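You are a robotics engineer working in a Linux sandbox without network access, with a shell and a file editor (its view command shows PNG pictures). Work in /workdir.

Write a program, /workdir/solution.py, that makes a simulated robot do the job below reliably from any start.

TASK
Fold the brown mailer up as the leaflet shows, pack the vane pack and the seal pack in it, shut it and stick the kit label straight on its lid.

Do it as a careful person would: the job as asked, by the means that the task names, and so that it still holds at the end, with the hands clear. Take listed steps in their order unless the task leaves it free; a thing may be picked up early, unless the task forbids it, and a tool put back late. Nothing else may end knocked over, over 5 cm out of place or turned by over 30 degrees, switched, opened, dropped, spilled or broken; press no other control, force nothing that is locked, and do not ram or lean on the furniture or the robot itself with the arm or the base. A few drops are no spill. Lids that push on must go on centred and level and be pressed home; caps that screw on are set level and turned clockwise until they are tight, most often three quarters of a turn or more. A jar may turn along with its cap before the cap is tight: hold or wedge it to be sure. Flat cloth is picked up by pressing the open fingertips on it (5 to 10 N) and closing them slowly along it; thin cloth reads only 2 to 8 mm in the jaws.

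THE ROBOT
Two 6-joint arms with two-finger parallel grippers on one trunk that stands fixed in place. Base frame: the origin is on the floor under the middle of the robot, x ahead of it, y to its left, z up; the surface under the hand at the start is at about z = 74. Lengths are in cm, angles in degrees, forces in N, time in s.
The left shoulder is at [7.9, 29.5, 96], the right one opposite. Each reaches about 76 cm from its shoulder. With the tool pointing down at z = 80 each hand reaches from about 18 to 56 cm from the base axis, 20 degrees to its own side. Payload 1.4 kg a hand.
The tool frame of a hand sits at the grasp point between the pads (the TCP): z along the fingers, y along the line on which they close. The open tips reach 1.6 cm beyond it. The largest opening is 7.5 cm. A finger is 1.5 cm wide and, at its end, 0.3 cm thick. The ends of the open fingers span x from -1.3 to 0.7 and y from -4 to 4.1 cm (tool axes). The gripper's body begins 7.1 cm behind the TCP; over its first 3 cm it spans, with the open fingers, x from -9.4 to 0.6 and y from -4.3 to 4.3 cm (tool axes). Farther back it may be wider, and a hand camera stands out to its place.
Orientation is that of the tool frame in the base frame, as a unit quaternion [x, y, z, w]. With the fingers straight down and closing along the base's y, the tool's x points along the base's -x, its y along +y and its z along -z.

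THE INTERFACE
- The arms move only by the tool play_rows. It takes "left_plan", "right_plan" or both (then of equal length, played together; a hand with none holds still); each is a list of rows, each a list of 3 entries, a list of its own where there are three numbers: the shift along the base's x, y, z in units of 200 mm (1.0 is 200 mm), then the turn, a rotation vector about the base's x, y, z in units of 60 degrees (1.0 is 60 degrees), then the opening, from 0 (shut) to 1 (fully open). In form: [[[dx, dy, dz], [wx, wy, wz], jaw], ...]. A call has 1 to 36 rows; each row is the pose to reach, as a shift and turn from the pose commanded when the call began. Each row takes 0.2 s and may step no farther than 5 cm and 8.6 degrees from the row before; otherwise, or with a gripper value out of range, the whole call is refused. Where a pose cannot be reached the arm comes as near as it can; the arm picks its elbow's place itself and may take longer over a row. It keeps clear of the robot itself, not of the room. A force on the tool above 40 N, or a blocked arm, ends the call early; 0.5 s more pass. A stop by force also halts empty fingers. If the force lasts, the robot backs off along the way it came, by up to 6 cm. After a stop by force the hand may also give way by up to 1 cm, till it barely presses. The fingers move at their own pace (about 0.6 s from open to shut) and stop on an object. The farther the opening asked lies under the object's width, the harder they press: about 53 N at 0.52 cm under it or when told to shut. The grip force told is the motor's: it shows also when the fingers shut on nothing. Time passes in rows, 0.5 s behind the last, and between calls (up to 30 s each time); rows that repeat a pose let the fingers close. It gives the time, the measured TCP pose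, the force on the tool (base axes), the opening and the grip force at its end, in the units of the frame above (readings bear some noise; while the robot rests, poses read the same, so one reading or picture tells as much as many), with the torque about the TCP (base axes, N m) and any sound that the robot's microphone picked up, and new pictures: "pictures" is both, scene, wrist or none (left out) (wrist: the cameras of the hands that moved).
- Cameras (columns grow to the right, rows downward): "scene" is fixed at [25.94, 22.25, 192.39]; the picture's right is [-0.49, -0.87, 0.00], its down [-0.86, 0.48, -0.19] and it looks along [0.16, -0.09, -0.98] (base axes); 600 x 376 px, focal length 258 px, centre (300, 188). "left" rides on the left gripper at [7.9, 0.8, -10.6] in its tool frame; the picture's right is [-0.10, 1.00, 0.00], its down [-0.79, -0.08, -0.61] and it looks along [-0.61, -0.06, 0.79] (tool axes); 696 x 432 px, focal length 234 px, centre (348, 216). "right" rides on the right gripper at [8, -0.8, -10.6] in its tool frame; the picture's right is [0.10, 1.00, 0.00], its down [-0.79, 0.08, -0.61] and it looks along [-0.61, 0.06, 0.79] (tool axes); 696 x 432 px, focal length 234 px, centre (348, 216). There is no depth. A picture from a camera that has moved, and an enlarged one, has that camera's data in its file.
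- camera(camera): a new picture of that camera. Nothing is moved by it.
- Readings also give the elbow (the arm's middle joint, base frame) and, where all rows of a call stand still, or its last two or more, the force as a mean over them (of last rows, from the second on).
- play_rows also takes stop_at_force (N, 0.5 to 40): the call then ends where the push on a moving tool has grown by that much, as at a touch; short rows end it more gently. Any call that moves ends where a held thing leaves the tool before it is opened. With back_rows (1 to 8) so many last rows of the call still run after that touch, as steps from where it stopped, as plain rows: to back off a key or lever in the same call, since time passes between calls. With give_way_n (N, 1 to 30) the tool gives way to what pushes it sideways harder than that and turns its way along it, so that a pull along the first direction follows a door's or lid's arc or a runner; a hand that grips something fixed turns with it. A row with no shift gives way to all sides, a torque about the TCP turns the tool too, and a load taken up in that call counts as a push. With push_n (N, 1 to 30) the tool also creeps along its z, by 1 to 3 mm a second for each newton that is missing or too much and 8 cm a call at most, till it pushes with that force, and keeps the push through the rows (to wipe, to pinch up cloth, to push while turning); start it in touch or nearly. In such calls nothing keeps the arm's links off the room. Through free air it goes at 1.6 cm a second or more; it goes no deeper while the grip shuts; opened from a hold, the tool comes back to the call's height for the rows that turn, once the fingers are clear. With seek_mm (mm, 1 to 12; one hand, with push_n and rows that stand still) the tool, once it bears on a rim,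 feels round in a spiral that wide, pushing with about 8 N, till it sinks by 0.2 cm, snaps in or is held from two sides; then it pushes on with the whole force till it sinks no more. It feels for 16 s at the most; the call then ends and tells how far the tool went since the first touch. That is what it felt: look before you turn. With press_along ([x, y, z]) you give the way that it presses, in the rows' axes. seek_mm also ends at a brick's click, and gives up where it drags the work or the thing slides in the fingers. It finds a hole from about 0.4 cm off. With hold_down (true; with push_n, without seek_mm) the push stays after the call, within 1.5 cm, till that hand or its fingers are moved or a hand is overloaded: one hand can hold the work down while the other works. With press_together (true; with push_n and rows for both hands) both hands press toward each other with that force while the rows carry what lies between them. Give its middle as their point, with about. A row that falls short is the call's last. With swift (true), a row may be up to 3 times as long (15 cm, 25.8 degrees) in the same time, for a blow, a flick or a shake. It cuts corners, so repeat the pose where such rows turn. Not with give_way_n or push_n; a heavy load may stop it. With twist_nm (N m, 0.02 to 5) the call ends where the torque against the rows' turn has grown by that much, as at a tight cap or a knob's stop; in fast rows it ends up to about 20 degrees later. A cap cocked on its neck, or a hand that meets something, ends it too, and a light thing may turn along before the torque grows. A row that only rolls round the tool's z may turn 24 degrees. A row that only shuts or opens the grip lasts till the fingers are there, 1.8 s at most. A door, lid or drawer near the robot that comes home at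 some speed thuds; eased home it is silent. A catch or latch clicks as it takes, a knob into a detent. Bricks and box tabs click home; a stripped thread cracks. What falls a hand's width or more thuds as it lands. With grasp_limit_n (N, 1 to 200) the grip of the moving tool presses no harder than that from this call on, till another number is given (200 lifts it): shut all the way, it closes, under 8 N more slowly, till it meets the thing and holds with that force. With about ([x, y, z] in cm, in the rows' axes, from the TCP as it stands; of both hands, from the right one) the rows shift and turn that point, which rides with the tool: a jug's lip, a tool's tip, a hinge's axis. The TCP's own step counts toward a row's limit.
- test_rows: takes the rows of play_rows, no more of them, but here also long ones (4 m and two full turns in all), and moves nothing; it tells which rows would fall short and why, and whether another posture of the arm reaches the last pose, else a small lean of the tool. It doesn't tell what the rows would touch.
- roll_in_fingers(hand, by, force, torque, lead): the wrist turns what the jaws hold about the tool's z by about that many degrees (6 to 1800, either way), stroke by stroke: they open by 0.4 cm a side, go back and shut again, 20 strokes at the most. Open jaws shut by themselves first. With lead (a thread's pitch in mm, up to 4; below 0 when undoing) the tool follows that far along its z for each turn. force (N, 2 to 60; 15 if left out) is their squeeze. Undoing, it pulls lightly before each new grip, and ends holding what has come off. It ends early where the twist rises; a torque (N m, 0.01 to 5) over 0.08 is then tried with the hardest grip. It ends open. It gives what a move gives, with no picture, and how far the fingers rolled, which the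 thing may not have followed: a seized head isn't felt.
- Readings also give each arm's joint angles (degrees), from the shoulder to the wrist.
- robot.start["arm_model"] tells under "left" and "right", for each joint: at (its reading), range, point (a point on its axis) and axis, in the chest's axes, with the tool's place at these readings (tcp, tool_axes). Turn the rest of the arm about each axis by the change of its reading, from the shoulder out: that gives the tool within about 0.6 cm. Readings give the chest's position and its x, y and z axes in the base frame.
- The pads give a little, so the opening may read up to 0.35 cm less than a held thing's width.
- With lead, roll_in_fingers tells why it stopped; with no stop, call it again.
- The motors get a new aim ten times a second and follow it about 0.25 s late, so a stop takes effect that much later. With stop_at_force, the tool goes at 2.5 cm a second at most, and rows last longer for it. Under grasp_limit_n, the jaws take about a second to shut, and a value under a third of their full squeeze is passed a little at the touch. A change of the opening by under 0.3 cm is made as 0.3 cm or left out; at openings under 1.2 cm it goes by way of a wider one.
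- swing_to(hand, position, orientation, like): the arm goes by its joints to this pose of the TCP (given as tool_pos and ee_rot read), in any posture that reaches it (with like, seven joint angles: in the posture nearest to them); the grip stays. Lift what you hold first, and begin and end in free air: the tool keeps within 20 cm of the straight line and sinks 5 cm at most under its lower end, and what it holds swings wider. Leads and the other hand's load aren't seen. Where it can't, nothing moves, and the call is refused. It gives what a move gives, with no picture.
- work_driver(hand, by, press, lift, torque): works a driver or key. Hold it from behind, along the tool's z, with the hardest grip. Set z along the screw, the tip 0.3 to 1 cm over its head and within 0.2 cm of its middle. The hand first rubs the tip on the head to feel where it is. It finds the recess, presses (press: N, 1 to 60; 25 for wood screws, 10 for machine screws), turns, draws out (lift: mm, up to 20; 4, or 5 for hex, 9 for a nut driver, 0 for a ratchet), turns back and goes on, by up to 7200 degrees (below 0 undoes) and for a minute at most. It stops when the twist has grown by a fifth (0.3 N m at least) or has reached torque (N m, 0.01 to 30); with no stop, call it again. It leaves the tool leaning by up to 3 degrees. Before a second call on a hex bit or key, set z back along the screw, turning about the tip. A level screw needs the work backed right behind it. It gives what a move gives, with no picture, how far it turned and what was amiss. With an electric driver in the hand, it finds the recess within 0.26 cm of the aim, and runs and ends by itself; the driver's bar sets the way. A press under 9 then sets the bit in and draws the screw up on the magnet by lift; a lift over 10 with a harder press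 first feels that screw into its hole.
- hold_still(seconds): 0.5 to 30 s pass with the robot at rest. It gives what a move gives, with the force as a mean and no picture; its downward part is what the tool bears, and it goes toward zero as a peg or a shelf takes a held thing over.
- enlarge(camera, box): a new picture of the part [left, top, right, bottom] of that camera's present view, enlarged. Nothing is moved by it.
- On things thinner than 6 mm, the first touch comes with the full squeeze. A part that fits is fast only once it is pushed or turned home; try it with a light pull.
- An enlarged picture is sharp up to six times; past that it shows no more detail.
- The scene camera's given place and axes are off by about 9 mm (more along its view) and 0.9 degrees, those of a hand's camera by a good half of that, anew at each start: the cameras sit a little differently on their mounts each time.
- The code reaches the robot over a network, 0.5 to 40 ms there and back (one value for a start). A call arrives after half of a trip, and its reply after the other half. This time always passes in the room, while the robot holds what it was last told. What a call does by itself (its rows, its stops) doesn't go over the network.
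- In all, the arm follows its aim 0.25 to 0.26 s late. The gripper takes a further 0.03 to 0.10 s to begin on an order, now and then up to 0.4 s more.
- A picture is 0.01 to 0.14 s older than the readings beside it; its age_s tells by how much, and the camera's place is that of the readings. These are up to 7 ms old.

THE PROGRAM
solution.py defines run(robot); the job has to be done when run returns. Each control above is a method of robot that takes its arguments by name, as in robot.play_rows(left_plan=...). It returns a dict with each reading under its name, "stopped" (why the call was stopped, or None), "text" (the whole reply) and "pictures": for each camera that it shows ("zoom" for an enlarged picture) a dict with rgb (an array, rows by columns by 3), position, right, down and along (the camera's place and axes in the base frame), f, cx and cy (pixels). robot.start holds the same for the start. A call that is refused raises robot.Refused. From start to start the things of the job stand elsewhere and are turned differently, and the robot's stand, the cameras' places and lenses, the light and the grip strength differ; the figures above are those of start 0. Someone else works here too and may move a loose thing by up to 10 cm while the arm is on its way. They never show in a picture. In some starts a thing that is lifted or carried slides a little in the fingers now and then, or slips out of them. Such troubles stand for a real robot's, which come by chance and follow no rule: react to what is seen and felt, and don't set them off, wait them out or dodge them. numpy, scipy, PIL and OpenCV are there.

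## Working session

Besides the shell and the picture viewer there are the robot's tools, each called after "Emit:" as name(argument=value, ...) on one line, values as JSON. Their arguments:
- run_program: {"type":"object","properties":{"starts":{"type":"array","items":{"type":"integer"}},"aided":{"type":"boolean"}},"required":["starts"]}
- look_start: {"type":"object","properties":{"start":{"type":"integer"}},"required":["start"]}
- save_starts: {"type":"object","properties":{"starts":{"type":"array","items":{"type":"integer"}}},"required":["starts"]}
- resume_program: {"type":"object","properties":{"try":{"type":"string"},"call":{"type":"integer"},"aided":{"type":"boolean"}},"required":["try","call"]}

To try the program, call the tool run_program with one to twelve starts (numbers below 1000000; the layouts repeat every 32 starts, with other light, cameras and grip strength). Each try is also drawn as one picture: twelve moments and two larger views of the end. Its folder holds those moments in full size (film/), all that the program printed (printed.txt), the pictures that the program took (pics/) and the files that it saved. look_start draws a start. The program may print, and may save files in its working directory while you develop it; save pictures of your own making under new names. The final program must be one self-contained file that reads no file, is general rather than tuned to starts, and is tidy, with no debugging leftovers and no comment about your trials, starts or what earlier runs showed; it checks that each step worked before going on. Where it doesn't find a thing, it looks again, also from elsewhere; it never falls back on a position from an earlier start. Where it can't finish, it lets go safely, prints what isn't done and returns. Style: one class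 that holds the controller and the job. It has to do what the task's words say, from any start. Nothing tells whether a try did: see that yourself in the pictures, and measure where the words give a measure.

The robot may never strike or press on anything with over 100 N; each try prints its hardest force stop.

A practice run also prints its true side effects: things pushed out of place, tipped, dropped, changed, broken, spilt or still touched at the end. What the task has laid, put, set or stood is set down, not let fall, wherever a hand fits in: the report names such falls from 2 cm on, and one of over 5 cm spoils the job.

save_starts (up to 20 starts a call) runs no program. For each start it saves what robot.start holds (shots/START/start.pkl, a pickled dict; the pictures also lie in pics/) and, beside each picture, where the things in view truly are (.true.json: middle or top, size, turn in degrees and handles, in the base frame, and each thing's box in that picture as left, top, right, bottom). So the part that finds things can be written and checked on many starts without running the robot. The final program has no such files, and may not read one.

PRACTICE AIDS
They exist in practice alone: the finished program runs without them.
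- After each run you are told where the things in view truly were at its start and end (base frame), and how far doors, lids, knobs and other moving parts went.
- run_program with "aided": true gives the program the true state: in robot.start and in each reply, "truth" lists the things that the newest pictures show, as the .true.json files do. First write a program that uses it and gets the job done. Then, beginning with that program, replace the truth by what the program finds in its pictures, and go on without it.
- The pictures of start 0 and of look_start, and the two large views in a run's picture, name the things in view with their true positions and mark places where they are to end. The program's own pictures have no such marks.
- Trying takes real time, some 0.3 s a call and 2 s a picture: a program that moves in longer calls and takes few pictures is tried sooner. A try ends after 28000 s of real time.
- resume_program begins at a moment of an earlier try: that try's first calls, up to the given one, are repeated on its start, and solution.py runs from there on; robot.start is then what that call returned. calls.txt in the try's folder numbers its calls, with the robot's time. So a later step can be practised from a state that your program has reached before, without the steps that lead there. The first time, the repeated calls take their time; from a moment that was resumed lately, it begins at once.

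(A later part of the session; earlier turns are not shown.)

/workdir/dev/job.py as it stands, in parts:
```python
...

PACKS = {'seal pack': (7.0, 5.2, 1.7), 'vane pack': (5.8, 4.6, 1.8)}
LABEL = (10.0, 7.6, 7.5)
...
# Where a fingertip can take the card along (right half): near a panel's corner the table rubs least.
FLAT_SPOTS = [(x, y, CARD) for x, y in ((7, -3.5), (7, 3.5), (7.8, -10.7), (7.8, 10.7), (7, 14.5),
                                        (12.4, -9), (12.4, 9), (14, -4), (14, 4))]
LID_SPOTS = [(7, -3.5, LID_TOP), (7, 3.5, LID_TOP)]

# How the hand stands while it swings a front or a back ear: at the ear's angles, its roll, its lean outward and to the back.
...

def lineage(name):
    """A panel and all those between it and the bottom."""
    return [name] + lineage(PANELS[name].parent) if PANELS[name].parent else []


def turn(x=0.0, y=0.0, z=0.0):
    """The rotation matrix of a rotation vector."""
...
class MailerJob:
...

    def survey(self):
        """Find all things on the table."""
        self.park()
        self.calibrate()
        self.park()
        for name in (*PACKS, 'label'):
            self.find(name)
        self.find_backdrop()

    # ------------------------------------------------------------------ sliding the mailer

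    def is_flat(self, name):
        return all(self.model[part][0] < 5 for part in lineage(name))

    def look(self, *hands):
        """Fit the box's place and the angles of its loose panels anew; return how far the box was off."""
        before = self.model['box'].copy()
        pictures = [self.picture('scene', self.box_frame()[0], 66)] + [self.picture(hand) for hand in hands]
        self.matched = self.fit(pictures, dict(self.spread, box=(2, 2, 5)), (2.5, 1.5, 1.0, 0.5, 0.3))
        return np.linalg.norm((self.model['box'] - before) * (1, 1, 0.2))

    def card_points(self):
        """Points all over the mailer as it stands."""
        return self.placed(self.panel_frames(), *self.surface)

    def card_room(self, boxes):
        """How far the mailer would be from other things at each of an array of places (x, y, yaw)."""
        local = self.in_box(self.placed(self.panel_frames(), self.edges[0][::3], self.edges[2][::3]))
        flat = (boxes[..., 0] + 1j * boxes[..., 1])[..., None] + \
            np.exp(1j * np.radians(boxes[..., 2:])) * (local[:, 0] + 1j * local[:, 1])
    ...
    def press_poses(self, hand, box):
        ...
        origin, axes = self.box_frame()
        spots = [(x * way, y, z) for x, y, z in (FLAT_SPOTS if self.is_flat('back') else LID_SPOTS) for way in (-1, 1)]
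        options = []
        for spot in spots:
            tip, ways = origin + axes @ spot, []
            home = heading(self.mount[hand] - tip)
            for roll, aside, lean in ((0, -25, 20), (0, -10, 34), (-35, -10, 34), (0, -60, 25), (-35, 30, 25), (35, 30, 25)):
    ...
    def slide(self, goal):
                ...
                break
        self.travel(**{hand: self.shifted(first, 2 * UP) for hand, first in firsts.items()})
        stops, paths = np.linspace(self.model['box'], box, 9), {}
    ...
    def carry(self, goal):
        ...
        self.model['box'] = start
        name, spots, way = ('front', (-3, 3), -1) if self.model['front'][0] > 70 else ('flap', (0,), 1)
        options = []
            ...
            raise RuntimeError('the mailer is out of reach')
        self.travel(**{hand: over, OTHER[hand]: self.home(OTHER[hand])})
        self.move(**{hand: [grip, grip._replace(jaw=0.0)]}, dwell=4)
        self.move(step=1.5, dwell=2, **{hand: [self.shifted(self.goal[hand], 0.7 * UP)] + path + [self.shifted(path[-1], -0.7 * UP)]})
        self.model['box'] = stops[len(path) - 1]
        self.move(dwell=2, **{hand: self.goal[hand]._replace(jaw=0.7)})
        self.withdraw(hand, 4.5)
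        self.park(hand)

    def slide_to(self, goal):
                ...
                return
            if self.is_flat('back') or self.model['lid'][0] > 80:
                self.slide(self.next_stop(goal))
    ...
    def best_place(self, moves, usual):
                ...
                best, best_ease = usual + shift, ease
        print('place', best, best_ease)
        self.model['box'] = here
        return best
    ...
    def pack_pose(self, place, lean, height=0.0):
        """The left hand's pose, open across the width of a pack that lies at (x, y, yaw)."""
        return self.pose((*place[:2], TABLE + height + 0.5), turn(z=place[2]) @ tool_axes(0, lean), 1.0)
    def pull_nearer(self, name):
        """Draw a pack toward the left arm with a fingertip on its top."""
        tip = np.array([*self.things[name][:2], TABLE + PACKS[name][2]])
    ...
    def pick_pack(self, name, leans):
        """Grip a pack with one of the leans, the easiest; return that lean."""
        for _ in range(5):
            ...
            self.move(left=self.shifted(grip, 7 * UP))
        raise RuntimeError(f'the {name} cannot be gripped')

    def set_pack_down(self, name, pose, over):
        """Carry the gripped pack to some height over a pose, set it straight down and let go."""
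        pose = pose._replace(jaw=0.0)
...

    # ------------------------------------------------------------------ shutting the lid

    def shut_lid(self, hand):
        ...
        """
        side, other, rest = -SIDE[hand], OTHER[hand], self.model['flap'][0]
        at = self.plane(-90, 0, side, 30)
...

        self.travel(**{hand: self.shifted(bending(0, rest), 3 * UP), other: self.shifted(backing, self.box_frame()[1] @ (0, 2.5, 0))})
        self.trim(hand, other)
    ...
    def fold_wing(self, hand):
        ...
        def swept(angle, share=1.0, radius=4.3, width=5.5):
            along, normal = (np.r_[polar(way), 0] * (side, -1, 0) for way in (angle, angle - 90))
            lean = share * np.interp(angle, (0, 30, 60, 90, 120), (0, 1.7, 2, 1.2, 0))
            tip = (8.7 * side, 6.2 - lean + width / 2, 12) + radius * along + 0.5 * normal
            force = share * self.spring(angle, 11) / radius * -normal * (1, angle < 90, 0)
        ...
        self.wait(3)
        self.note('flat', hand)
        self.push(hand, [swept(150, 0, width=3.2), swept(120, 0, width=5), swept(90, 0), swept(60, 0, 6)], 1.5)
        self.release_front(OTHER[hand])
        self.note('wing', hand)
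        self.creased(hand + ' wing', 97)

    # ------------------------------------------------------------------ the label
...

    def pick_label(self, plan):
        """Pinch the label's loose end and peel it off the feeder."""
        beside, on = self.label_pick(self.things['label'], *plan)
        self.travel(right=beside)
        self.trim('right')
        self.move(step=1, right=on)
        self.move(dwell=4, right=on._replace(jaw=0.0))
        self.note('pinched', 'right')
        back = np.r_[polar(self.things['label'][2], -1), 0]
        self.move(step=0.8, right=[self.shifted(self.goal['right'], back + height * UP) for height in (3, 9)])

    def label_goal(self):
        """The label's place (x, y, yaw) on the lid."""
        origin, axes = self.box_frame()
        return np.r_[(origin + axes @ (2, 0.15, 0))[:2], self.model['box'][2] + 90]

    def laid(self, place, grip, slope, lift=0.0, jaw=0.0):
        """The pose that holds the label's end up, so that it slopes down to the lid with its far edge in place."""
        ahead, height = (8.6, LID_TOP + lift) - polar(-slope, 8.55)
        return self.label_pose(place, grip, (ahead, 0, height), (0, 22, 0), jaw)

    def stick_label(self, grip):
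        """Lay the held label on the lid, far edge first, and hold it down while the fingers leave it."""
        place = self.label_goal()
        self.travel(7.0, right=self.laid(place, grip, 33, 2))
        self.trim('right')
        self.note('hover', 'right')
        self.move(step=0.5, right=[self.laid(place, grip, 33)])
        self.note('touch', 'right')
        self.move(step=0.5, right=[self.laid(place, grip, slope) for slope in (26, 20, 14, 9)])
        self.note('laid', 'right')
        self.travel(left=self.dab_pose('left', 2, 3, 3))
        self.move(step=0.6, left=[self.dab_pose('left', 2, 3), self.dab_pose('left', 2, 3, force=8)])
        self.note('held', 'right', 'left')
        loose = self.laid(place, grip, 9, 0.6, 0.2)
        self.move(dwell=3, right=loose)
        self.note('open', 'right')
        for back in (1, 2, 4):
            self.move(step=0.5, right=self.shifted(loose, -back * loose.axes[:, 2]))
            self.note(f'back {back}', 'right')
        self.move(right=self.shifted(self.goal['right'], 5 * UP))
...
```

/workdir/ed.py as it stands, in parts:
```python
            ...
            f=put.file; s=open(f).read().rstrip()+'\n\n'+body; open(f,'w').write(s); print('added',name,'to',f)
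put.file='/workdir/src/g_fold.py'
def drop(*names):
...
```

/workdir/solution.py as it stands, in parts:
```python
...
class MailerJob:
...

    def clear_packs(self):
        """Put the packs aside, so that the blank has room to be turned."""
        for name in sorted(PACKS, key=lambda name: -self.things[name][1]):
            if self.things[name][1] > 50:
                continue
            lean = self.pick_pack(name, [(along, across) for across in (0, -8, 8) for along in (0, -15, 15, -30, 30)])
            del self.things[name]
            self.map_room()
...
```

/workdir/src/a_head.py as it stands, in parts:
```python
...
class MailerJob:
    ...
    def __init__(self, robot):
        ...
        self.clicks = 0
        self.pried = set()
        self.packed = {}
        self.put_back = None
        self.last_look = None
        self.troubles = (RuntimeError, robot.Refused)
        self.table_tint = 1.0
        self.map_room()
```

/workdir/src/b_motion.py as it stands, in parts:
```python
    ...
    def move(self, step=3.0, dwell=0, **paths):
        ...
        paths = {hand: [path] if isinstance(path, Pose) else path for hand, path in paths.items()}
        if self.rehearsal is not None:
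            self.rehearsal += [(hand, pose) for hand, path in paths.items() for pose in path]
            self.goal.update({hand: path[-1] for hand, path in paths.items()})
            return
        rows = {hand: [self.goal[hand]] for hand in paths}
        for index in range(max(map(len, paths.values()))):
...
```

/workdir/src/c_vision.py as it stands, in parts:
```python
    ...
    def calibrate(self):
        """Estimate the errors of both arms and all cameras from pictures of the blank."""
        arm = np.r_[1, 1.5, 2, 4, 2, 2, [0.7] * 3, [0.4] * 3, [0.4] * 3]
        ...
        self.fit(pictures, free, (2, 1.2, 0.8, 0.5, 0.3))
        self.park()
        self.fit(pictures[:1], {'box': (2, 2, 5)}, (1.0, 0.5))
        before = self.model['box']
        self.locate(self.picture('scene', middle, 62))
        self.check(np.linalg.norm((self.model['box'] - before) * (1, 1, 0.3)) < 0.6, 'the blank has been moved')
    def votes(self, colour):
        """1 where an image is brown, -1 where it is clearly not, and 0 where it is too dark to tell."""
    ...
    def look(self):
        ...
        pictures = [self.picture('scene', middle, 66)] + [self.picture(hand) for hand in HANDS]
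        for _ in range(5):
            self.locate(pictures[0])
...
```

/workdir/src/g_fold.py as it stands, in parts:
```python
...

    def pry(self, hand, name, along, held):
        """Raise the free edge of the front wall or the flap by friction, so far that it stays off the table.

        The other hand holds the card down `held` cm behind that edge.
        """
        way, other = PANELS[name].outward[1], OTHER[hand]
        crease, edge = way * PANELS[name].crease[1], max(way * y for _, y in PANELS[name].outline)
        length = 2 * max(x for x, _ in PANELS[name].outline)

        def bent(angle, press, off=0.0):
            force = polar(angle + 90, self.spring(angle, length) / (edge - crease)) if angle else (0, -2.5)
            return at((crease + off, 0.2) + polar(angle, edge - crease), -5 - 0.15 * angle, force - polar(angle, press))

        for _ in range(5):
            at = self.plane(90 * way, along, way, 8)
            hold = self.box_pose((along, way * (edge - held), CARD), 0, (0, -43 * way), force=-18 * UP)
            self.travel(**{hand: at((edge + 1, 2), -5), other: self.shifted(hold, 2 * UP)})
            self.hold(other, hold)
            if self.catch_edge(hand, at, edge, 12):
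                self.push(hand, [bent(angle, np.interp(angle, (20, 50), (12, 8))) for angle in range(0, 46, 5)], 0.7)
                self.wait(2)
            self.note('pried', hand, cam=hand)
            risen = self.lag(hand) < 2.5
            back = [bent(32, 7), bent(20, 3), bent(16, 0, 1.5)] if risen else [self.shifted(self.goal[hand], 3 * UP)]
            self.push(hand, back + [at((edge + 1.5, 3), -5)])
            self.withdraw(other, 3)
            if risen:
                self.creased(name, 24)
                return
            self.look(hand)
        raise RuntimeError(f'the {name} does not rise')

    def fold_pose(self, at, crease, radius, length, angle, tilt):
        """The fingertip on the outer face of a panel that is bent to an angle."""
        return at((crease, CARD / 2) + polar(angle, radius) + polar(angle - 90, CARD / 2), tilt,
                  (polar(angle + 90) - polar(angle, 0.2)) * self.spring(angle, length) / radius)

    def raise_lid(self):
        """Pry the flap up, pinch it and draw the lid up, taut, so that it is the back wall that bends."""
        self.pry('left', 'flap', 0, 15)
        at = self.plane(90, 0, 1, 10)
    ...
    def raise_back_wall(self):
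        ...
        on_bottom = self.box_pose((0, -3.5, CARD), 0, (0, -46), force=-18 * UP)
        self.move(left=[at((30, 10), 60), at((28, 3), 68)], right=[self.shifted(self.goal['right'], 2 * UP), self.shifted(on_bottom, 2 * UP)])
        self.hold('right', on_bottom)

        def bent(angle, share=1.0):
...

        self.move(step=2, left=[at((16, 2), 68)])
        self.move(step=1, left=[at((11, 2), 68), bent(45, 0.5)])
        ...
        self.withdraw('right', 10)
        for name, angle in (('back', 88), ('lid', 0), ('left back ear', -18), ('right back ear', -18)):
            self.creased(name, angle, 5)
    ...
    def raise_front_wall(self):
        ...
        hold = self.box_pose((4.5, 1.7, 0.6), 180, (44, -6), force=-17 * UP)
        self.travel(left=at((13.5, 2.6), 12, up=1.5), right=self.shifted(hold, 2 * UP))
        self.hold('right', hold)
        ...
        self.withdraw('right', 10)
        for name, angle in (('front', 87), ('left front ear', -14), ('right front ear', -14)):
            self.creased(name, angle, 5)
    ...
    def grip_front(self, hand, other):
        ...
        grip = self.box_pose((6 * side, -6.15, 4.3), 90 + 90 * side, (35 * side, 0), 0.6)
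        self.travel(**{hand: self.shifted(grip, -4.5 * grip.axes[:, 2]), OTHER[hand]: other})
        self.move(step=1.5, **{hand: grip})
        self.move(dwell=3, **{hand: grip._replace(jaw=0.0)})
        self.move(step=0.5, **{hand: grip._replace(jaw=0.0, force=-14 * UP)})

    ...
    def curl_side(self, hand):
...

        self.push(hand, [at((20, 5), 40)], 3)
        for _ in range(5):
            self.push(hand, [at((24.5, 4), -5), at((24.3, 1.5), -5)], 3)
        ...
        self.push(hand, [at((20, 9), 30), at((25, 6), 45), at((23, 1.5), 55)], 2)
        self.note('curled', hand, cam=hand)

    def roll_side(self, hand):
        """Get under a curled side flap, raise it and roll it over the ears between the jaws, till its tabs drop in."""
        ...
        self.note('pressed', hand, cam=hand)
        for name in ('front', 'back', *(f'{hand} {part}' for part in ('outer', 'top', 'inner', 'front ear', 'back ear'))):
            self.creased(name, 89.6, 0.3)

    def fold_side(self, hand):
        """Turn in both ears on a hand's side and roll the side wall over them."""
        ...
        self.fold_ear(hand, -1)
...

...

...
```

```bash
cd /workdir && cat > /tmp/e.py <<'EOF'
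from ed import *
rep("        self.pried = set()\n        self.packed = {}\n","")
rep("""FLAT_SPOTS = [(x, y, CARD) for x, y in ((7, -3.5), (7, 3.5), (7.8, -10.7), (7.8, 10.7), (7, 14.5),
                                        (12.4, -9), (12.4, 9), (14, -4), (14, 4))]
LID_SPOTS = [(7, -3.5, LID_TOP), (7, 3.5, LID_TOP)]
""","""FLAT_SPOTS = [(7, -3.5), (7, 3.5), (7.8, 10.7), (7, 14.5), (12.4, 9), (14, -4), (14, 4), (7.8, -10.7), (12.4, -9)]

# The mailer's usual places (x, y, yaw) for the work on its back, on its front and sides, and on its flap.
BACK_PLACE, FRONT_PLACE, FLAP_PLACE = (37, 0, 0), (41, 0, -90), (43, 5, -90)
""")
rep("""        spots = [(x * way, y, z) for x, y, z in (FLAT_SPOTS if self.is_flat('back') else LID_SPOTS) for way in (-1, 1)]
        options = []
        for spot in spots:
            tip, ways = origin + axes @ spot, []
""","""        height = CARD if self.angle('back') < 12 else LID_TOP
        spots = FLAT_SPOTS[:2 if height > CARD else -2 if self.angle('front') > 8 else None]
        options = []
        for (x, y), way in product(spots, (-1, 1)):
            tip, ways = origin + axes @ (x * way, y, height), []
""")
rep("if self.is_flat('back') or self.model['lid'][0] > 80:","if self.angle('back') < 12 or self.angle('lid') > 80:")
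rep("""    def is_flat(self, name):
        return all(self.model[part][0] < 5 for part in lineage(name))
""","""    def angle(self, name):
        return self.model[name][0]
""")
rep('''def lineage(name):
    """A panel and all those between it and the bottom."""
    return [name] + lineage(PANELS[name].parent) if PANELS[name].parent else []


''','')
rep("self.model['front'][0] > 70","self.angle('front') > 70")
rep("self.travel(**{hand: self.shifted(first, 2 * UP) for hand, first in firsts.items()})","self.approach(**{hand: self.shifted(first, 2 * UP) for hand, first in firsts.items()})")
rep("self.travel(**{hand: over, OTHER[hand]: self.home(OTHER[hand])})\n        self.move(**{hand: [grip, grip._replace(jaw=0.0)]}, dwell=4)\n",
    "self.approach(**{hand: over, OTHER[hand]: self.home(OTHER[hand])})\n        self.move(**{hand: grip})\n        self.pinch(hand, name)\n")
rep("        self.withdraw(hand, 4.5)\n        self.park(hand)\n","        self.withdraw(hand, 4.5)\n")
rep("        print('place', best, best_ease)\n","        print('place', best, best_ease)  # debug\n")
rep("""        self.check(np.linalg.norm((self.model['box'] - before) * (1, 1, 0.3)) < 0.6, 'the blank has been moved')
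""","""        return np.linalg.norm((self.model['box'] - before) * (1, 1, 0.3)) < 0.6

""")
rep('''"""Estimate the errors of both arms and all cameras from pictures of the blank."""''','''"""Estimate the errors of both arms and all cameras from pictures of the blank; return whether it lay still."""''')
rep("""        self.park()
        middle = self.box_frame()[0]
        pictures = [self.picture('scene', middle, 66)]""","""        if self.rehearsal is not None:
            return
        self.park()
        middle = self.box_frame()[0]
        pictures = [self.picture('scene', middle, 66)]""")
put.file='/workdir/src/b_motion.py'
put('''
    def pinch(self, hand, name):
        """Shut the jaws on a panel."""
        self.move(dwell=4, **{hand: self.goal[hand]._replace(jaw=0.0)})
        self.note('pinch ' + name, hand, cam=None)
        self.check(0.1 < self.opening(hand) < 1, f'the jaws have missed the {name}')
''')
put.file='/workdir/src/d_things.py'
put('''
    def survey(self):
        """Find all things on the table."""
        self.park()
        self.check(any(self.calibrate() for _ in range(4)), 'the blank does not lie still')
        for name in (*PACKS, 'label'):
            self.find(name)
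        self.find_backdrop()

    def find(self, name):
        """Find a pack or the label: from above, and if need be with a hand's camera from several places."""
        hand = 'right' if name == 'label' else 'left'
        side = SIDE[hand]
        middle = np.array([44, 28 * side, TABLE])
        if self.spot(name, self.picture('scene', middle, 76), middle, 66):
            return
        for x, y, roll in ((27, 22, 20), (29, 46, -20), (40, 28, 0), (30, 34, 60)):
            self.travel(**{hand: self.pose((x, y * side, TABLE + 24), tool_axes(roll * side), 1.0)})
            if any(self.spot(name, picture, middle, 66)
                   for picture in (self.picture('scene', middle, 76), self.picture(hand))):
                return
        raise RuntimeError(f'the {name} is not to be seen')

    def forget(self, name):
        """Take a thing off the map of the room, and return where it lay."""
        place = self.things.pop(name)
        self.map_room()
        return place
''')
put.file='/workdir/src/g_fold.py'
put('''
    def pry(self, hand, name, along, held):
        """Raise the free edge of the front wall or the flap by friction, so far that it stays off the table.

        The other hand holds the card down `held` cm behind that edge.
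        """
        way, other = PANELS[name].outward[1], OTHER[hand]
        crease, edge = way * PANELS[name].crease[1], max(way * y for _, y in PANELS[name].outline)
        length = 2 * max(x for x, _ in PANELS[name].outline)
        at = self.plane(90 * way, along, way, 8)
        hold = self.box_pose((along, way * (edge - held), CARD), 0, (0, -43 * way), force=-18 * UP)

        def bent(angle, press, off=0.0):
            force = polar(angle + 90, self.spring(angle, length) / (edge - crease)) if angle else (0, -2.5)
            return at((crease + off, 0.2) + polar(angle, edge - crease), -5 - 0.15 * angle, force - polar(angle, press))

        self.approach(**{hand: at((edge + 1, 2), -5), other: self.shifted(hold, 2 * UP)})
        self.hold(other, hold)
        if self.catch_edge(hand, at, edge, 12):
            self.push(hand, [bent(angle, np.interp(angle, (20, 50), (12, 8))) for angle in range(0, 46, 5)], 0.7)
            self.wait(2)
        self.note('pried', hand, cam=hand)
        risen = self.lag(hand) < 2.5
        back = [bent(32, 7), bent(20, 3), bent(16, 0, 1.5)] if risen else [self.shifted(self.goal[hand], 3 * UP)]
        self.push(hand, back + [at((edge + 1.5, 3), -5)])
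        self.withdraw(other, 3)
        self.creased(name, 22 * risen)
        self.check(risen, f'the fingertip has slipped off the {name}')

    def raise_lid(self):
        """Pinch the flap and draw the lid up, taut, so that it is the back wall that bends."""
        at = self.plane(90, 0, 1, 10)
        on_bottom = self.box_pose((0, 3, CARD), 0, (0, -40), force=-18 * UP)

        def drawn(angle, pull=10, jaw=0.0, beyond=0.0):
            end = self.chain_end(6.15, (6.5, 14.7 + beyond), (angle, 0.2 * angle))
            force = polar(1.15 * angle, pull) + polar(1.15 * angle + 90, self.spring(angle, 19) / 21 * (pull > 0))
            return at(end, min(90 - 1.2 * angle, 60), force, jaw=jaw, face=0)

        self.approach(left=at((33, 2.5), 60, jaw=0.45, face=0), right=self.shifted(on_bottom, 2 * UP))
        self.hold('right', on_bottom)
        self.move(step=1.5, left=[at(place, 60, jaw=0.45, face=0) for place in ((31, 2.1), (27.4, 2))])
        self.creased('flap', 0)
        self.pinch('left', 'flap')
        self.move(step=1.5, left=[drawn(angle) for angle in range(10, 71, 10)])
        self.wait(6)
        self.note('70', 'left', 'right')
        self.move(step=1.5, left=[drawn(60, 6), drawn(50, 3), drawn(40, 0)])
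        self.move(dwell=2, left=drawn(40, 0, 0.6))
        self.move(left=drawn(40, 0, 0.6, 6), right=self.shifted(on_bottom, 2 * UP))
        self.creased('back', 36)
        self.creased('flap', 12)
        self.note('let go', 'left')

    def fold_back(self):
        """Pry the front wall off the table while the card is flat, then stand the back wall up, with the lid on it."""
        if self.angle('front') < 10:
            self.pry('right', 'front', -2.6, 13.5)
            self.look()
            self.check(self.angle('front') >= 10, 'the front wall has not stayed up')
        if self.angle('back') < 22:
            if self.angle('flap') < 12:
                self.pry('left', 'flap', 0, 15)
            self.raise_lid()
        self.raise_back_wall()
''')
rep("""        self.move(left=[at((30, 10), 60), at((28, 3), 68)], right=[self.shifted(self.goal['right'], 2 * UP), self.shifted(on_bottom, 2 * UP)])
        self.hold('right', on_bottom)
""","""        self.approach(left=at((30, 5), 66), right=self.shifted(on_bottom, 2 * UP))
        self.hold('right', on_bottom)
""")
rep("self.move(step=2, left=[at((16, 2), 68)])","self.move(step=2, left=[at((28, 3), 68), at((16, 2), 68)])")
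rep("self.travel(left=at((13.5, 2.6), 12, up=1.5)","self.approach(left=at((13.5, 2.6), 12, up=1.5)")
rep("""        self.travel(**{hand: self.shifted(grip, -4.5 * grip.axes[:, 2]), OTHER[hand]: other})
        self.move(step=1.5, **{hand: grip})
        self.move(dwell=3, **{hand: grip._replace(jaw=0.0)})
""","""        self.approach(**{hand: self.shifted(grip, -4.5 * grip.axes[:, 2]), OTHER[hand]: other})
        self.move(step=1.5, **{hand: grip})
        self.pinch(hand, 'front')
""")
rep("""        self.push(hand, [at((20, 5), 40)], 3)
        for _ in range(5):""","""        for _ in range(5):""")
rep("""        self.note('curled', hand, cam=hand)
""","""        self.note('curled', hand, cam=hand)
        self.creased(hand + ' top', 42)
""")
rep("""        for name in ('front', 'back', *(f'{hand} {part}' for part in ('outer', 'top', 'inner', 'front ear', 'back ear'))):
            self.creased(name, 89.6, 0.3)
""","""        for part, sprung in (('outer', 51), ('top', 53), ('inner', 62)):
            self.creased(f'{hand} {part}', *((89.6, 2) if self.clicks > clicks else (sprung,)))
""")
put('''
    def fold_side(self, hand):
        """Curl the side flap on a hand's side up, unless it is, and roll it over the ears."""
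        at = self.plane(90 + 90 * SIDE[hand], 0, SIDE[hand], 12)
        if self.angle(hand + ' top') + self.angle(hand + ' inner') + self.angle(hand + ' outer') < 30:
            self.grip_front(OTHER[hand], at((24.5, 4), -5))
            self.curl_side(hand)
        else:
            self.grip_front(OTHER[hand], at((25, 3), 55))
        self.roll_side(hand)
        self.release_front(OTHER[hand])
        self.creased('front', 89, 3)

    def turn_in_ears(self, hand):
        """Turn in both ears on a hand's side."""
        self.grip_front(OTHER[hand], self.ear_pose(hand, -1, -30, radius=7, height=3))
        self.fold_ear(hand, -1)
        self.push(hand, [self.box_pose((-17.5 * SIDE[hand], y, 3), 90, (-52 * SIDE[hand], -10)) for y in (0, 9)], 3)
        self.fold_ear(hand, 1)
        self.square_back_wall(hand)
        self.push(hand, [self.box_pose((-15 * SIDE[hand], 0, 2), 90, (-52 * SIDE[hand], -3))]
                  + [self.ear_pose(hand, -1, angle) for angle in (45, 70, 100, 100, 60)], 2)
        self.withdraw(hand, 5)
        self.release_front(OTHER[hand])

    def ears_are_in(self, hand):
        return all(72 < self.angle(f'{hand} {end} ear') < 125 for end in ('front', 'back'))

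    def side_is_locked(self, hand):
        return self.angle(hand + ' outer') > 80 and self.angle(hand + ' top') + self.angle(hand + ' inner') > 150
''')
rep("side, other, rest = -SIDE[hand], OTHER[hand], self.model['flap'][0]","side, other, rest = -SIDE[hand], OTHER[hand], self.angle('flap')")
rep("self.travel(**{hand: self.shifted(bending(0, rest), 3 * UP)","self.approach(**{hand: self.shifted(bending(0, rest), 3 * UP)")
put('''
    def crease_flap(self):
        """Pinch the flap from above and turn it far forward while the lid leans back, so that the flap stays bent."""
        at, start = self.plane(90, -3, -1, 45), (self.angle('flap'), -self.angle('lid'))
        bend, lean, rest = 118, 52, 64

        def bent(angle, back, jaw=0.0, radius=3.0):
            return at((6.15, 6.65) + polar(90 - back, 11.95) + polar(90 - back + angle, radius), back - angle, jaw=jaw, face=0)

        self.grip_front('left', bent(*start, 0.8, 7.5))
        self.push('right', [bent(*start, 0.8)], 1.5)
        self.pinch('right', 'flap')
        self.push('right', [bent(*angles) for angles in np.linspace(start, (bend, lean), 11)[1:]], 1.2)
        self.wait(5)
        self.note('bent', 'right')
        self.push('right', [bent(*angles) for angles in np.linspace((bend, lean), (rest, -8), 6)[1:]], 1.2)
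        self.push('right', [bent(rest, 0)] + [bent(rest, 0, 0.5)] * 3 + [bent(rest, 0, 0.5, 8)], 2)
        self.note('let go', 'right')
        self.release_front('left')
        self.creased('flap', rest)
        self.creased('lid', 0, 5)
''')
rep("""        self.note('flat', hand)
""","""        self.note('flat', hand)
        pinched = self.opening(hand) > 0.45
""")
rep("        self.creased(hand + ' wing', 97)\n","        self.creased(hand + ' wing', 97 if pinched else 45)\n")
rep("""            lean = share * np.interp(angle, (0, 30, 60, 90, 120), (0, 1.7, 2, 1.2, 0))
""","""            lean = share * np.interp(angle, (0, 30, 60, 90, 120), (0, 1.7, 2, 1.2, 0)) + polar(self.angle('lid'), 5.35)[1]
""")
EOF
PYTHONPATH=. python /tmp/e.py
cat > src/f_packs.py <<'EOF'

    # ------------------------------------------------------------------ the packs

    def pack_pose(self, place, lean, height=0.0):
        """The left hand's pose, open across the width of a pack that lies at (x, y, yaw)."""
        return self.pose((*place[:2], TABLE + height + 0.5), turn(z=place[2]) @ tool_axes(0, lean), 1.0)

    def pull_nearer(self, name, place):
        """Draw a pack toward the left arm with a fingertip on its top."""
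        tip = np.array([*place[:2], TABLE + PACKS[name][2]])
        home = heading(self.mount['left'] - tip)
        axes, pull = tool_axes(home + 180, polar(home, 38)), np.r_[polar(home, 8), 0]
        self.travel(left=self.pose(tip + 2 * UP, axes))
        self.move(step=0.7, left=[self.pose(tip + shift, axes, force=-6 * UP) for shift in (0, pull)]
                  + [self.pose(tip + pull + 3 * UP, axes)])

    def pick_pack(self, name, leans):
        """Grip a pack with one of the leans, the easiest; return that lean."""
        for _ in range(6):
            if name not in self.things:
                self.park('left')
                self.find(name)
            place = self.forget(name)
            grips = [(place + (0, 0, flip), lean) for lean in leans for flip in (0, 180)]
            eases = [min(self.margin('left', self.pack_pose(*grip, height)) for height in (0, 7)) for grip in grips]
            place, lean = grips[np.argmax(np.minimum(eases, 12))]
            if max(eases) < 2:
                self.pull_nearer(name, place)
                continue
            self.travel(left=self.pack_pose(place, lean, 7))
            self.trim('left')
            if not self.spot(name, self.picture('left'), place, 24):
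                continue
            miss = self.things[name] - place
            miss[2] = wrap(miss[2], 180)
            if np.linalg.norm(miss * (1, 1, 0.2)) > 3:
                continue
            self.forget(name)
            grip = self.pack_pose(place + miss, lean)
            self.move(step=1.5, left=[self.shifted(grip, 3 * UP), grip])
            self.move(dwell=4, left=grip._replace(jaw=0.0))
            self.note('gripped', 'left', cam=None)
            if self.holds(name):
                self.put_back = partial(self.set_pack_down, name, grip, 4)
                return lean
            self.move(dwell=2, left=grip)
            self.move(left=self.shifted(grip, 7 * UP))
        raise RuntimeError(f'the {name} cannot be gripped')

    def holds(self, name):
        return abs(self.opening('left') - PACKS[name][1]) < 0.6

    def set_pack_down(self, name, pose, over):
        """Carry the gripped pack to some height over a pose, set it straight down and let go."""
        pose = pose._replace(jaw=0.0)
        for stage in (partial(self.move, 2, left=self.shifted(self.goal['left'], 4 * UP)),
                      partial(self.travel, 4.0, left=self.shifted(pose, over * UP)),
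                      partial(self.move, 1.5, left=self.shifted(pose, 2 * UP)),
                      partial(self.move, 0.6, left=self.shifted(pose, -0.1 * UP))):
            self.check(self.holds(name), f'the {name} has slipped out of the jaws')
            stage()
        loose = pose._replace(jaw=(PACKS[name][1] + 1.2) / JAW_SPAN)
        self.move(dwell=3, left=loose)
        self.put_back = None
        self.move(step=2, left=self.shifted(loose, (over + 2) * UP))

    def put_aside(self, name):
        """Put a pack out of the way, so that the blank has room to be turned."""
        lean = self.pick_pack(name, [(along, across) for across in (0, -8, 8) for along in (0, -15, 15, -30, 30)])
        places = [np.array([x, 54.0, 0]) for x in range(28, 46, 2)]
        place = max(places, key=lambda place: min(self.room_at(np.array([[*place[:2], TABLE]]))[0], 7.5))
        self.set_pack_down(name, self.pack_pose(place, lean), 5)
        self.spot(name, self.picture('left'), place, 24)

    def is_aside(self, name):
        return name in self.things and self.things[name][1] > 50

    def packed_at(self, name):
        """Where (box x) a pack lies in the mailer, or None; seen from above, all else in there is brown."""
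        origin, axes = self.box_frame()
        picture = self.picture('scene', origin, 30)
        cells = np.stack(np.meshgrid(np.arange(-8.6, 8.7, 0.2), np.arange(-5.5, 5.6, 0.2), 2.0), -1).reshape(-1, 3)
        pixels = self.project(picture, origin + cells @ axes.T)[0]
        light = self.sample(picture['light'], pixels)
        tint = self.sample(picture['brown'], pixels) / (light + 10)
        found = tint < -0.3 if name == 'vane pack' else (np.abs(tint) < 0.12) & (light > np.median(light))
        print('packed', name, found.sum() * 0.04, cells[found].mean(0) if found.any() else None)  # debug
        return float(np.median(cells[found, 0])) if found.sum() * 0.2 ** 2 > 10 else None

    def pack(self, name):
        """Lay a pack on the bottom of the mailer, beside the other one; the hand leans away from the lid."""
        def pose():
            origin, axes = self.box_frame()
            return self.pack_pose((*(origin + axes @ (x, -0.3, 0))[:2], self.model['box'][2] + 90), lean, height)

        other, lean = self.packed_at(next(other for other in PACKS if other != name)), (-27, 0)
        x = 3.6 if other is None else -3 * np.sign(other)
        height = CARD + (1.8 if other is not None and abs(other) < 2.2 else 0)
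        self.arrange(lambda: self.move(left=[self.shifted(pose(), 11 * UP), pose()]), FRONT_PLACE)
        self.pick_pack(name, [lean])
        self.set_pack_down(name, pose(), 9)
EOF
python - <<'EOF'
import re
s=open('/workdir/src/i_label.py').read()
i=s.index("    def pick_label(self, plan):")
s=s[:i]+'''    def pick_label(self, plan):
        """Pinch the label's loose end and peel it off the feeder."""
        place = self.things['label']
        beside, on = self.label_pick(place, *plan)
        self.travel(right=beside)
        self.trim('right')
        self.check(self.label_shift(place, LABEL[2], 1.5) is not None, 'the label is not where it was')
        self.move(step=1, right=on)
        self.move(dwell=4, right=on._replace(jaw=0.0))
        self.put_back = partial(self.return_label, beside, on)
        self.note('pinched', 'right')
        back = np.r_[polar(place[2], -1), 0]
        self.move(step=0.8, right=[self.shifted(self.goal['right'], back + height * UP) for height in (3, 9)])

    def return_label(self, beside, on):
        """Lay the held label back on the feeder."""
        self.travel(7.0, right=self.shifted(on, 9 * UP)._replace(jaw=0.0))
        self.move(step=0.8, right=on._replace(jaw=0.0))
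        self.move(step=0.8, right=[on] * 4 + [beside])

    def label_goal(self):
        """The label's place (x, y, yaw) on the lid."""
        origin, axes = self.box_frame()
        return np.r_[(origin + axes @ (2, 0.15, 0))[:2], self.model['box'][2] + 90]

    def label_shift(self, place, height, within, slope=0.0):
        """How far (x, y, yaw) the label is from a place; None if it doesn't show within so many cm of it.

        `height` is that of its far edge, from which it slopes up.
        """
        def plane(x, y):
            along = (x - place[0]) * polar(place[2])[0] + (y - place[1]) * polar(place[2])[1]
            return height + (LABEL[0] / 2 - along) * np.tan(np.radians(slope))

        if self.rehearsal is not None:
            return np.zeros(3)
        size = (polar(slope, LABEL[0])[0], LABEL[1], plane)
        for camera in ('scene', *HANDS):
            picture = self.picture(camera, (*place[:2], TABLE + height) if camera == 'scene' else None, 26)
            found, score = self.find_rectangle(picture, place, 2 * within, size, self.whiteness)
            shift = found + (*polar(place[2], (LABEL[0] - size[0]) / -2), 0) - place
            shift[2] = wrap(shift[2], 180)
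            print('label', camera, shift, score)  # debug
            if score > 0.45 and np.linalg.norm(shift[:2]) < within and abs(shift[2]) < 10 * within:
                return shift
        return None

    def laid(self, place, grip, slope, lift=0.0, jaw=0.0):
        """The pose that holds the label's end up, so that it slopes down to the lid with its far edge in place."""
        ahead, height = (8.6, LID_TOP + lift) - polar(-slope, 8.55)
        return self.label_pose(place, grip, (ahead, 0, height), (0, 22, 0), jaw)

    def stick_label(self, grip):
        """Lay the held label on the lid, far edge first, and hold it down while the fingers leave it."""
        place = self.label_goal()
        self.travel(7.0, right=self.laid(place, grip, 33, 2))
        self.trim('right')
        if self.rehearsal is None:
            self.locate(self.picture('scene', self.box_frame()[0], 66))
        goal = self.label_goal()
        self.note('hover', 'right')
        shift = self.label_shift(place, LID_TOP + 2, 4, 33)
        self.check(shift is not None, 'the label is not in the jaws')
        place = goal - shift * (np.abs(shift) > (1, 1, 6))
        for last in (False, False, True):
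            self.move(step=0.8, right=self.laid(place, grip, 33, 2))
            self.move(step=0.5, right=[self.laid(place, grip, slope) for slope in (33, 26, 20, 14, 9)])
            self.note('laid', 'right')
            shift = self.label_shift(goal, LID_TOP, 3, 7)
            if last or shift is None or (np.abs(shift) < (0.5, 0.5, 2)).all():
                break
            self.move(step=0.8, right=[self.laid(place, grip, 20), self.laid(place, grip, 33), self.laid(place, grip, 33, 2)])
            place = place - shift
        self.travel(left=self.dab_pose('left', 2, 3, 3))
        self.move(step=0.6, left=[self.dab_pose('left', 2, 3), self.dab_pose('left', 2, 3, force=8)])
        self.put_back = None
        self.note('held', 'right', 'left')
        loose = self.laid(place, grip, 9, 0.6, 0.2)
        self.move(dwell=3, right=loose)
        self.move(step=0.5, right=self.shifted(loose, -4 * loose.axes[:, 2]))
        self.move(right=self.shifted(self.goal['right'], 5 * UP))
        self.move(step=1, left=self.dab_pose('left', 2, 3, 2))

    def dab_pose(self, hand, x, y, lift=0.0, force=0.0):
        """A fingertip on or over a point of the shut lid."""
        origin, axes = self.box_frame()
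        return self.pose(origin + axes @ (x, y, LID_TOP + lift), tool_axes(0, (-5, 25 * SIDE[hand])), force=-force * UP)

    def press_label(self):
        """Press the label on all over, from its far edge to the near one."""
        self.travel(left=self.dab_pose('left', 2, 4.2, 2))
        for y in np.linspace(4.4, -4.1, 7):
            self.move(step=0.8, left=[self.dab_pose('left', x, y, *press) for x in (2, -0.6, 4.6)
                                      for press in ((1.2, 0), (0, 0), (0, 8), (0, 8), (0, 0), (1.2, 0))])
        self.withdraw('left', 5)

    def label_lid(self):
        """Turn the mailer to suit the grip that the feeder allows, and bring the label over."""
        self.find('label')
        plan = self.plan_label_pick()
        print('plan', plan)  # debug
        self.arrange(partial(self.stick_label, plan[0]), (43, 9, -18 - plan[0][0]))
        self.pick_label(plan)
        self.stick_label(plan[0])
        self.park('right')

    def is_labelled(self):
        return self.label_shift(self.label_goal(), LID_TOP, 2.5) is not None
'''
open('/workdir/src/i_label.py','w').write(s)
EOF
cat > src/j_job.py <<'EOF'

    # ------------------------------------------------------------------ the job

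    def back_off(self):
        """After a trouble: put back what is carried, let go of the card and draw both hands clear."""
        put_back, self.put_back = self.put_back, None
        if put_back:
            with suppress(*self.troubles):
                put_back()
        for hand in HANDS:
            with suppress(*self.troubles):
                width = self.opening(hand) + 1.5 * (self.opening(hand) > 0.1)
                self.move(dwell=2, **{hand: self.shifted(self.goal[hand], 0)._replace(jaw=min(width / JAW_SPAN, 1))})
                self.withdraw(hand, 5)

    def achieve(self, what, done, moves, usual=None, tries=4):
        """Make some moves until a look shows that they have worked; `usual` is the mailer's place for them."""
        self.undone = what
        while not done():
            self.check(tries, 'it has not worked in several tries')
            tries -= 1
            try:
                if usual:
                    self.arrange(moves, usual)
                moves()
            except self.troubles as trouble:
                print(f'Trouble with {what}: {trouble}.')
                self.back_off()
            self.look()

    def fold_up(self):
        """Make a box of the blank."""
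        for name in sorted(PACKS, key=lambda name: -self.things[name][1]):
            self.achieve(f'putting the {name} aside', partial(self.is_aside, name), partial(self.put_aside, name))
        self.achieve('raising the back wall', lambda: self.angle('back') > 72, self.fold_back, BACK_PLACE, 12)
        self.achieve('raising the front wall', lambda: self.angle('front') > 72, self.raise_front_wall, FRONT_PLACE)
        for hand in HANDS:
            self.achieve(f'turning in the {hand} ears', partial(self.ears_are_in, hand),
                         partial(self.turn_in_ears, hand), FRONT_PLACE)
            self.achieve(f'locking the {hand} side', partial(self.side_is_locked, hand),
                         partial(self.fold_side, hand), FRONT_PLACE, 6)
            for name in ('front', 'back', *(f'{hand} {part}' for part in ('outer', 'top', 'inner', 'front ear', 'back ear'))):
                self.creased(name, 89.6, 0.3)

    def fill_and_shut(self):
        """Pack both packs, turn the flap and the wings in, and shut the lid."""
        for name in ('vane pack', 'seal pack'):
            self.achieve(f'packing the {name}', lambda: self.packed_at(name) is not None, partial(self.pack, name), tries=6)
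        self.achieve('creasing the flap', lambda: self.angle('flap') > 50, self.crease_flap, FLAP_PLACE)
        for hand in HANDS:
            self.achieve(f'turning in the {hand} wing', lambda: self.angle(hand + ' wing') > 84,
                         partial(self.fold_wing, hand), FRONT_PLACE)
        self.achieve('shutting the lid', lambda: self.angle('lid') > 83, partial(self.shut_lid, 'left'), FRONT_PLACE)

    def work(self):
        """Do the whole job, or as much of it as can be done."""
        try:
            self.survey()
            self.fold_up()
            self.fill_and_shut()
            self.achieve('sticking the label on', self.is_labelled, self.label_lid)
            self.press_label()
        except self.troubles as trouble:
            print(f'Not done: {self.undone}, and all after it ({trouble}).')
            self.back_off()
        with suppress(*self.troubles):
            self.park()
EOF
cat > src/z_run.py <<'EOF'


def run(robot):
    MailerJob(robot).work()
EOF
PYTHONPATH=. python - <<'EOF'
from ed import *
rep("        self.put_back = None\n        self.last_look = None\n","        self.put_back = None\n        self.last_look = None\n        self.undone = 'finding the things'\n")
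EOF
cat > mk.py <<'EOF'
import sys,glob,base64,pickle,re
s=''.join(open(f).read() for f in sorted(glob.glob('src/[a-y]_*.py')))
open('dev/job.py','w').write(s)
if len(sys.argv)==1:
    s=''.join(l for l in s.splitlines(True) if not l.lstrip().startswith('self.note(') and not l.rstrip().endswith('# debug'))+open('src/z_run.py').read()
else:
    st=''
    if len(sys.argv)>2:
        r,_,k=sys.argv[2].partition(':')
        f,=glob.glob(f'runs/{int(r):03d}_start{k or "*"}/ck_{sys.argv[3]}.pkl'); b=open(f,'rb').read(); st=base64.b64encode(b).decode(); print('resume',f.split('/')[1],'call',pickle.loads(b)[1])
    s+=open('src/harness.py').read()+open('dev/stages.py').read()+f'STATE={st!r}\n'+open('dev/'+sys.argv[1]+'.py').read()
compile(s,'s','exec'); open('solution.py','w').write(s)
EOF
cat > dev/stages.py <<'EOF'
def key(what): return '_'.join(w for w in what.split() if w not in('the','in','wall','pack','on','turning','putting','raising','locking','sticking','creasing','shutting'))
class Stop(BaseException): pass
def whole(j,last=None):
    """the job with a checkpoint after every look and step"""
    if not hasattr(j,'passed'): j.passed=[]; j.looks=0
    achieve,look,survey,fold_up=j.achieve,j.look,j.survey,j.fold_up
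    def ach(what,*a,**k):
        if what in j.passed: return
        print('=====',what,f"clock {j.readings['clock']:.0f}"); achieve(what,*a,**k); j.passed.append(what); checkpoint(j,key(what))
        if key(what)==last: raise Stop
    def lk():
        if j.rehearsal is not None: return
        look(); j.looks+=1; t=j.robot.truth
        for i,p in enumerate(j.__dict__.pop('pictures')): overlay(j,p,f'look{j.looks:02d}_{i}.jpg')
        b=t['brown mailer']; e=j.model['box']-(*b['centre'][:2],b['yaw']); e[2]=wrap(e[2])
        print(f"LOOK {j.looks} #{j.robot.n} box {j.model['box'].round(1)} err {e.round(1)}",*[f"{short(n)}={j.angle(n):.0f}/{t[TN[n]]['now']:.0f}" for n in TN if TN[n] in t and (abs(j.angle(n)-t[TN[n]]['now'])>4 or (j.spread.get(n,0)>1 and abs(j.angle(n))>4))])
        checkpoint(j,f'look{j.looks}')
    def sur():
        if 'survey' in j.passed: return
        survey(); j.passed.append('survey'); print('things',j.things); checkpoint(j,'survey')
    j.achieve,j.look,j.survey=ach,lk,sur
    if len(j.things)<3: j.fold_up=lambda:(j.things.update({n:np.array([30.,54,0]) for n in PACKS if n not in j.things and f'putting the {n} aside' not in j.passed}),MailerJob_fold_up(j))
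    try: j.work()
    except Stop: pass
    j.note('END')
def MailerJob_fold_up(j):
    keep=dict(j.things); j.things={n:np.zeros(3) for n in PACKS}|keep
    a=j.achieve
    def first(*x,**k): j.things=keep; j.achieve=a; a(*x,**k)
    j.achieve=first; MailerJob.fold_up(j)
EOF
cat > dev/x22.py <<'EOF'
def experiment(j): whole(j)
EOF
python mk.py && python -m pyflakes solution.py 2>&1 | head; python mk.py x22; sed -n '/def search_panels/,/def locate/p' src/c_vision.py | head -3
```

```text
added pinch to /workdir/src/b_motion.py
added forget to /workdir/src/d_things.py
added fold_back to /workdir/src/g_fold.py
added turn_in_ears to /workdir/src/g_fold.py
added ears_are_in to /workdir/src/g_fold.py
added side_is_locked to /workdir/src/g_fold.py
python3.13: No module named pyflakes
    def search_panels(self, agreement):
        """Turn the one loose panel that explains the pictures clearly better at another angle; return whether one does."""
        options = [(agreement() + 3, '', 0)]
```

```bash
cd /workdir && cat > /tmp/e.py <<'EOF'
from ed import *
put.file='/workdir/src/c_vision.py'
drop('approach')
put('''
    def has_moved(self):
        """Whether brown shows where there was none at the last look; each look is compared only once."""
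        if self.rehearsal is not None or not self.last_look:
            return False
        (middle, brown), self.last_look = self.last_look, None
        picture = self.picture('scene', middle, 66)
        scale = self.pixels_per_cm(picture)
        stray = (self.votes(picture['colour']) > 0) & (distance_transform_edt(brown == 0) > 0.6 * scale)
        stray = cv2.morphologyEx(stray.astype(np.uint8), cv2.MORPH_OPEN, np.ones((3, 3), np.uint8))
        print('stray', round(stray.sum() / scale ** 2, 1))  # debug
        return stray.sum() > 8 * scale ** 2

    def approach(self, **ends):
        """Travel to poses at the mailer, and make sure that it is still where it was."""
        self.travel(**ends)
        self.check(not self.has_moved(), 'the mailer has been moved')
''')
rep("""        if self.rehearsal is None:
            self.locate(self.picture('scene', self.box_frame()[0], 66))
""","""        if self.has_moved():
            self.locate(self.picture('scene', self.box_frame()[0], 66))
""")
rep('''    def fold_up(self):
        """Make a box of the blank."""
        for name in sorted(PACKS, key=lambda name: -self.things[name][1]):
            self.achieve(f'putting the {name} aside', partial(self.is_aside, name), partial(self.put_aside, name))
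''','''    def clear_packs(self):
        for name in sorted(PACKS, key=lambda name: -self.things[name][1]):
            self.achieve(f'putting the {name} aside', partial(self.is_aside, name), partial(self.put_aside, name))

    def fold_up(self):
        """Make a box of the blank."""
''')
rep("            self.survey()\n","            self.survey()\n            self.clear_packs()\n")
rep("""        self.pick_pack(name, [lean])
        self.set_pack_down(name, pose(), 9)
""","""        self.pick_pack(name, [lean])
        self.check(not self.has_moved(), 'the mailer has been moved')
        self.set_pack_down(name, pose(), 9)
""")
EOF
PYTHONPATH=. python /tmp/e.py
python - <<'EOF'
s=open('/workdir/dev/stages.py').read()
s=s[:s.index("    if len(j.things)<3")]+'''    if 'putting the vane pack aside' in j.passed and 'putting the seal pack aside' in j.passed: j.clear_packs=lambda:None
    try: j.work()
    except Stop: pass
    j.note('END')
'''
s=s.replace("achieve,look,survey,fold_up=j.achieve,j.look,j.survey,j.fold_up","achieve,look,survey=j.achieve,j.look,j.survey")
open('/workdir/dev/stages.py','w').write(s)
EOF
cat > dev/x22.py <<'EOF'
def experiment(j): whole(j)
EOF
cat > dev/x23.py <<'EOF'
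def experiment(j): whole(j,'back')
EOF
cat > lint.py <<'EOF'
import ast,builtins,re,sys
src=open('solution.py').read(); t=ast.parse(src)
defs={n.name for n in ast.walk(t) if isinstance(n,ast.FunctionDef)}
attrs={n.attr for n in ast.walk(t) if isinstance(n,ast.Attribute) and isinstance(n.value,ast.Name) and n.value.id=='self' and isinstance(n.ctx,ast.Store)}
used={n.attr for n in ast.walk(t) if isinstance(n,ast.Attribute) and isinstance(n.value,ast.Name) and n.value.id=='self' and isinstance(n.ctx,ast.Load)}
print('undefined attrs',used-defs-attrs)
names={n.id for n in ast.walk(t) if isinstance(n,ast.Name) and isinstance(n.ctx,ast.Load)}
stored={n.id for n in ast.walk(t) if isinstance(n,ast.Name) and isinstance(n.ctx,ast.Store)}|{n.arg for n in ast.walk(t) if isinstance(n,ast.arg)}|{(a.asname or a.name) for n in ast.walk(t) if isinstance(n,(ast.Import,ast.ImportFrom)) for a in n.names}
print('undefined names',names-stored-defs-set(dir(builtins))-{'MailerJob','trouble'})
print('unused',(defs|attrs)-used-names-{'__init__','run','work'},stored-names-{'_'})
print('long lines',[i+1 for i,l in enumerate(src.splitlines()) if len(l)>120])
EOF
python mk.py && python lint.py && python mk.py x23
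```

```text
added has_moved to /workdir/src/c_vision.py
added approach to /workdir/src/c_vision.py
undefined attrs set()
undefined names set()
unused set() set()
long lines [100, 437, 660, 711, 863, 902, 922, 936, 983, 1006, 1302, 1319, 1320, 1323, 1341, 1372, 1430, 1452, 1508, 1519, 1521, 1541, 1560, 1606, 1676, 1754, 1760]
```

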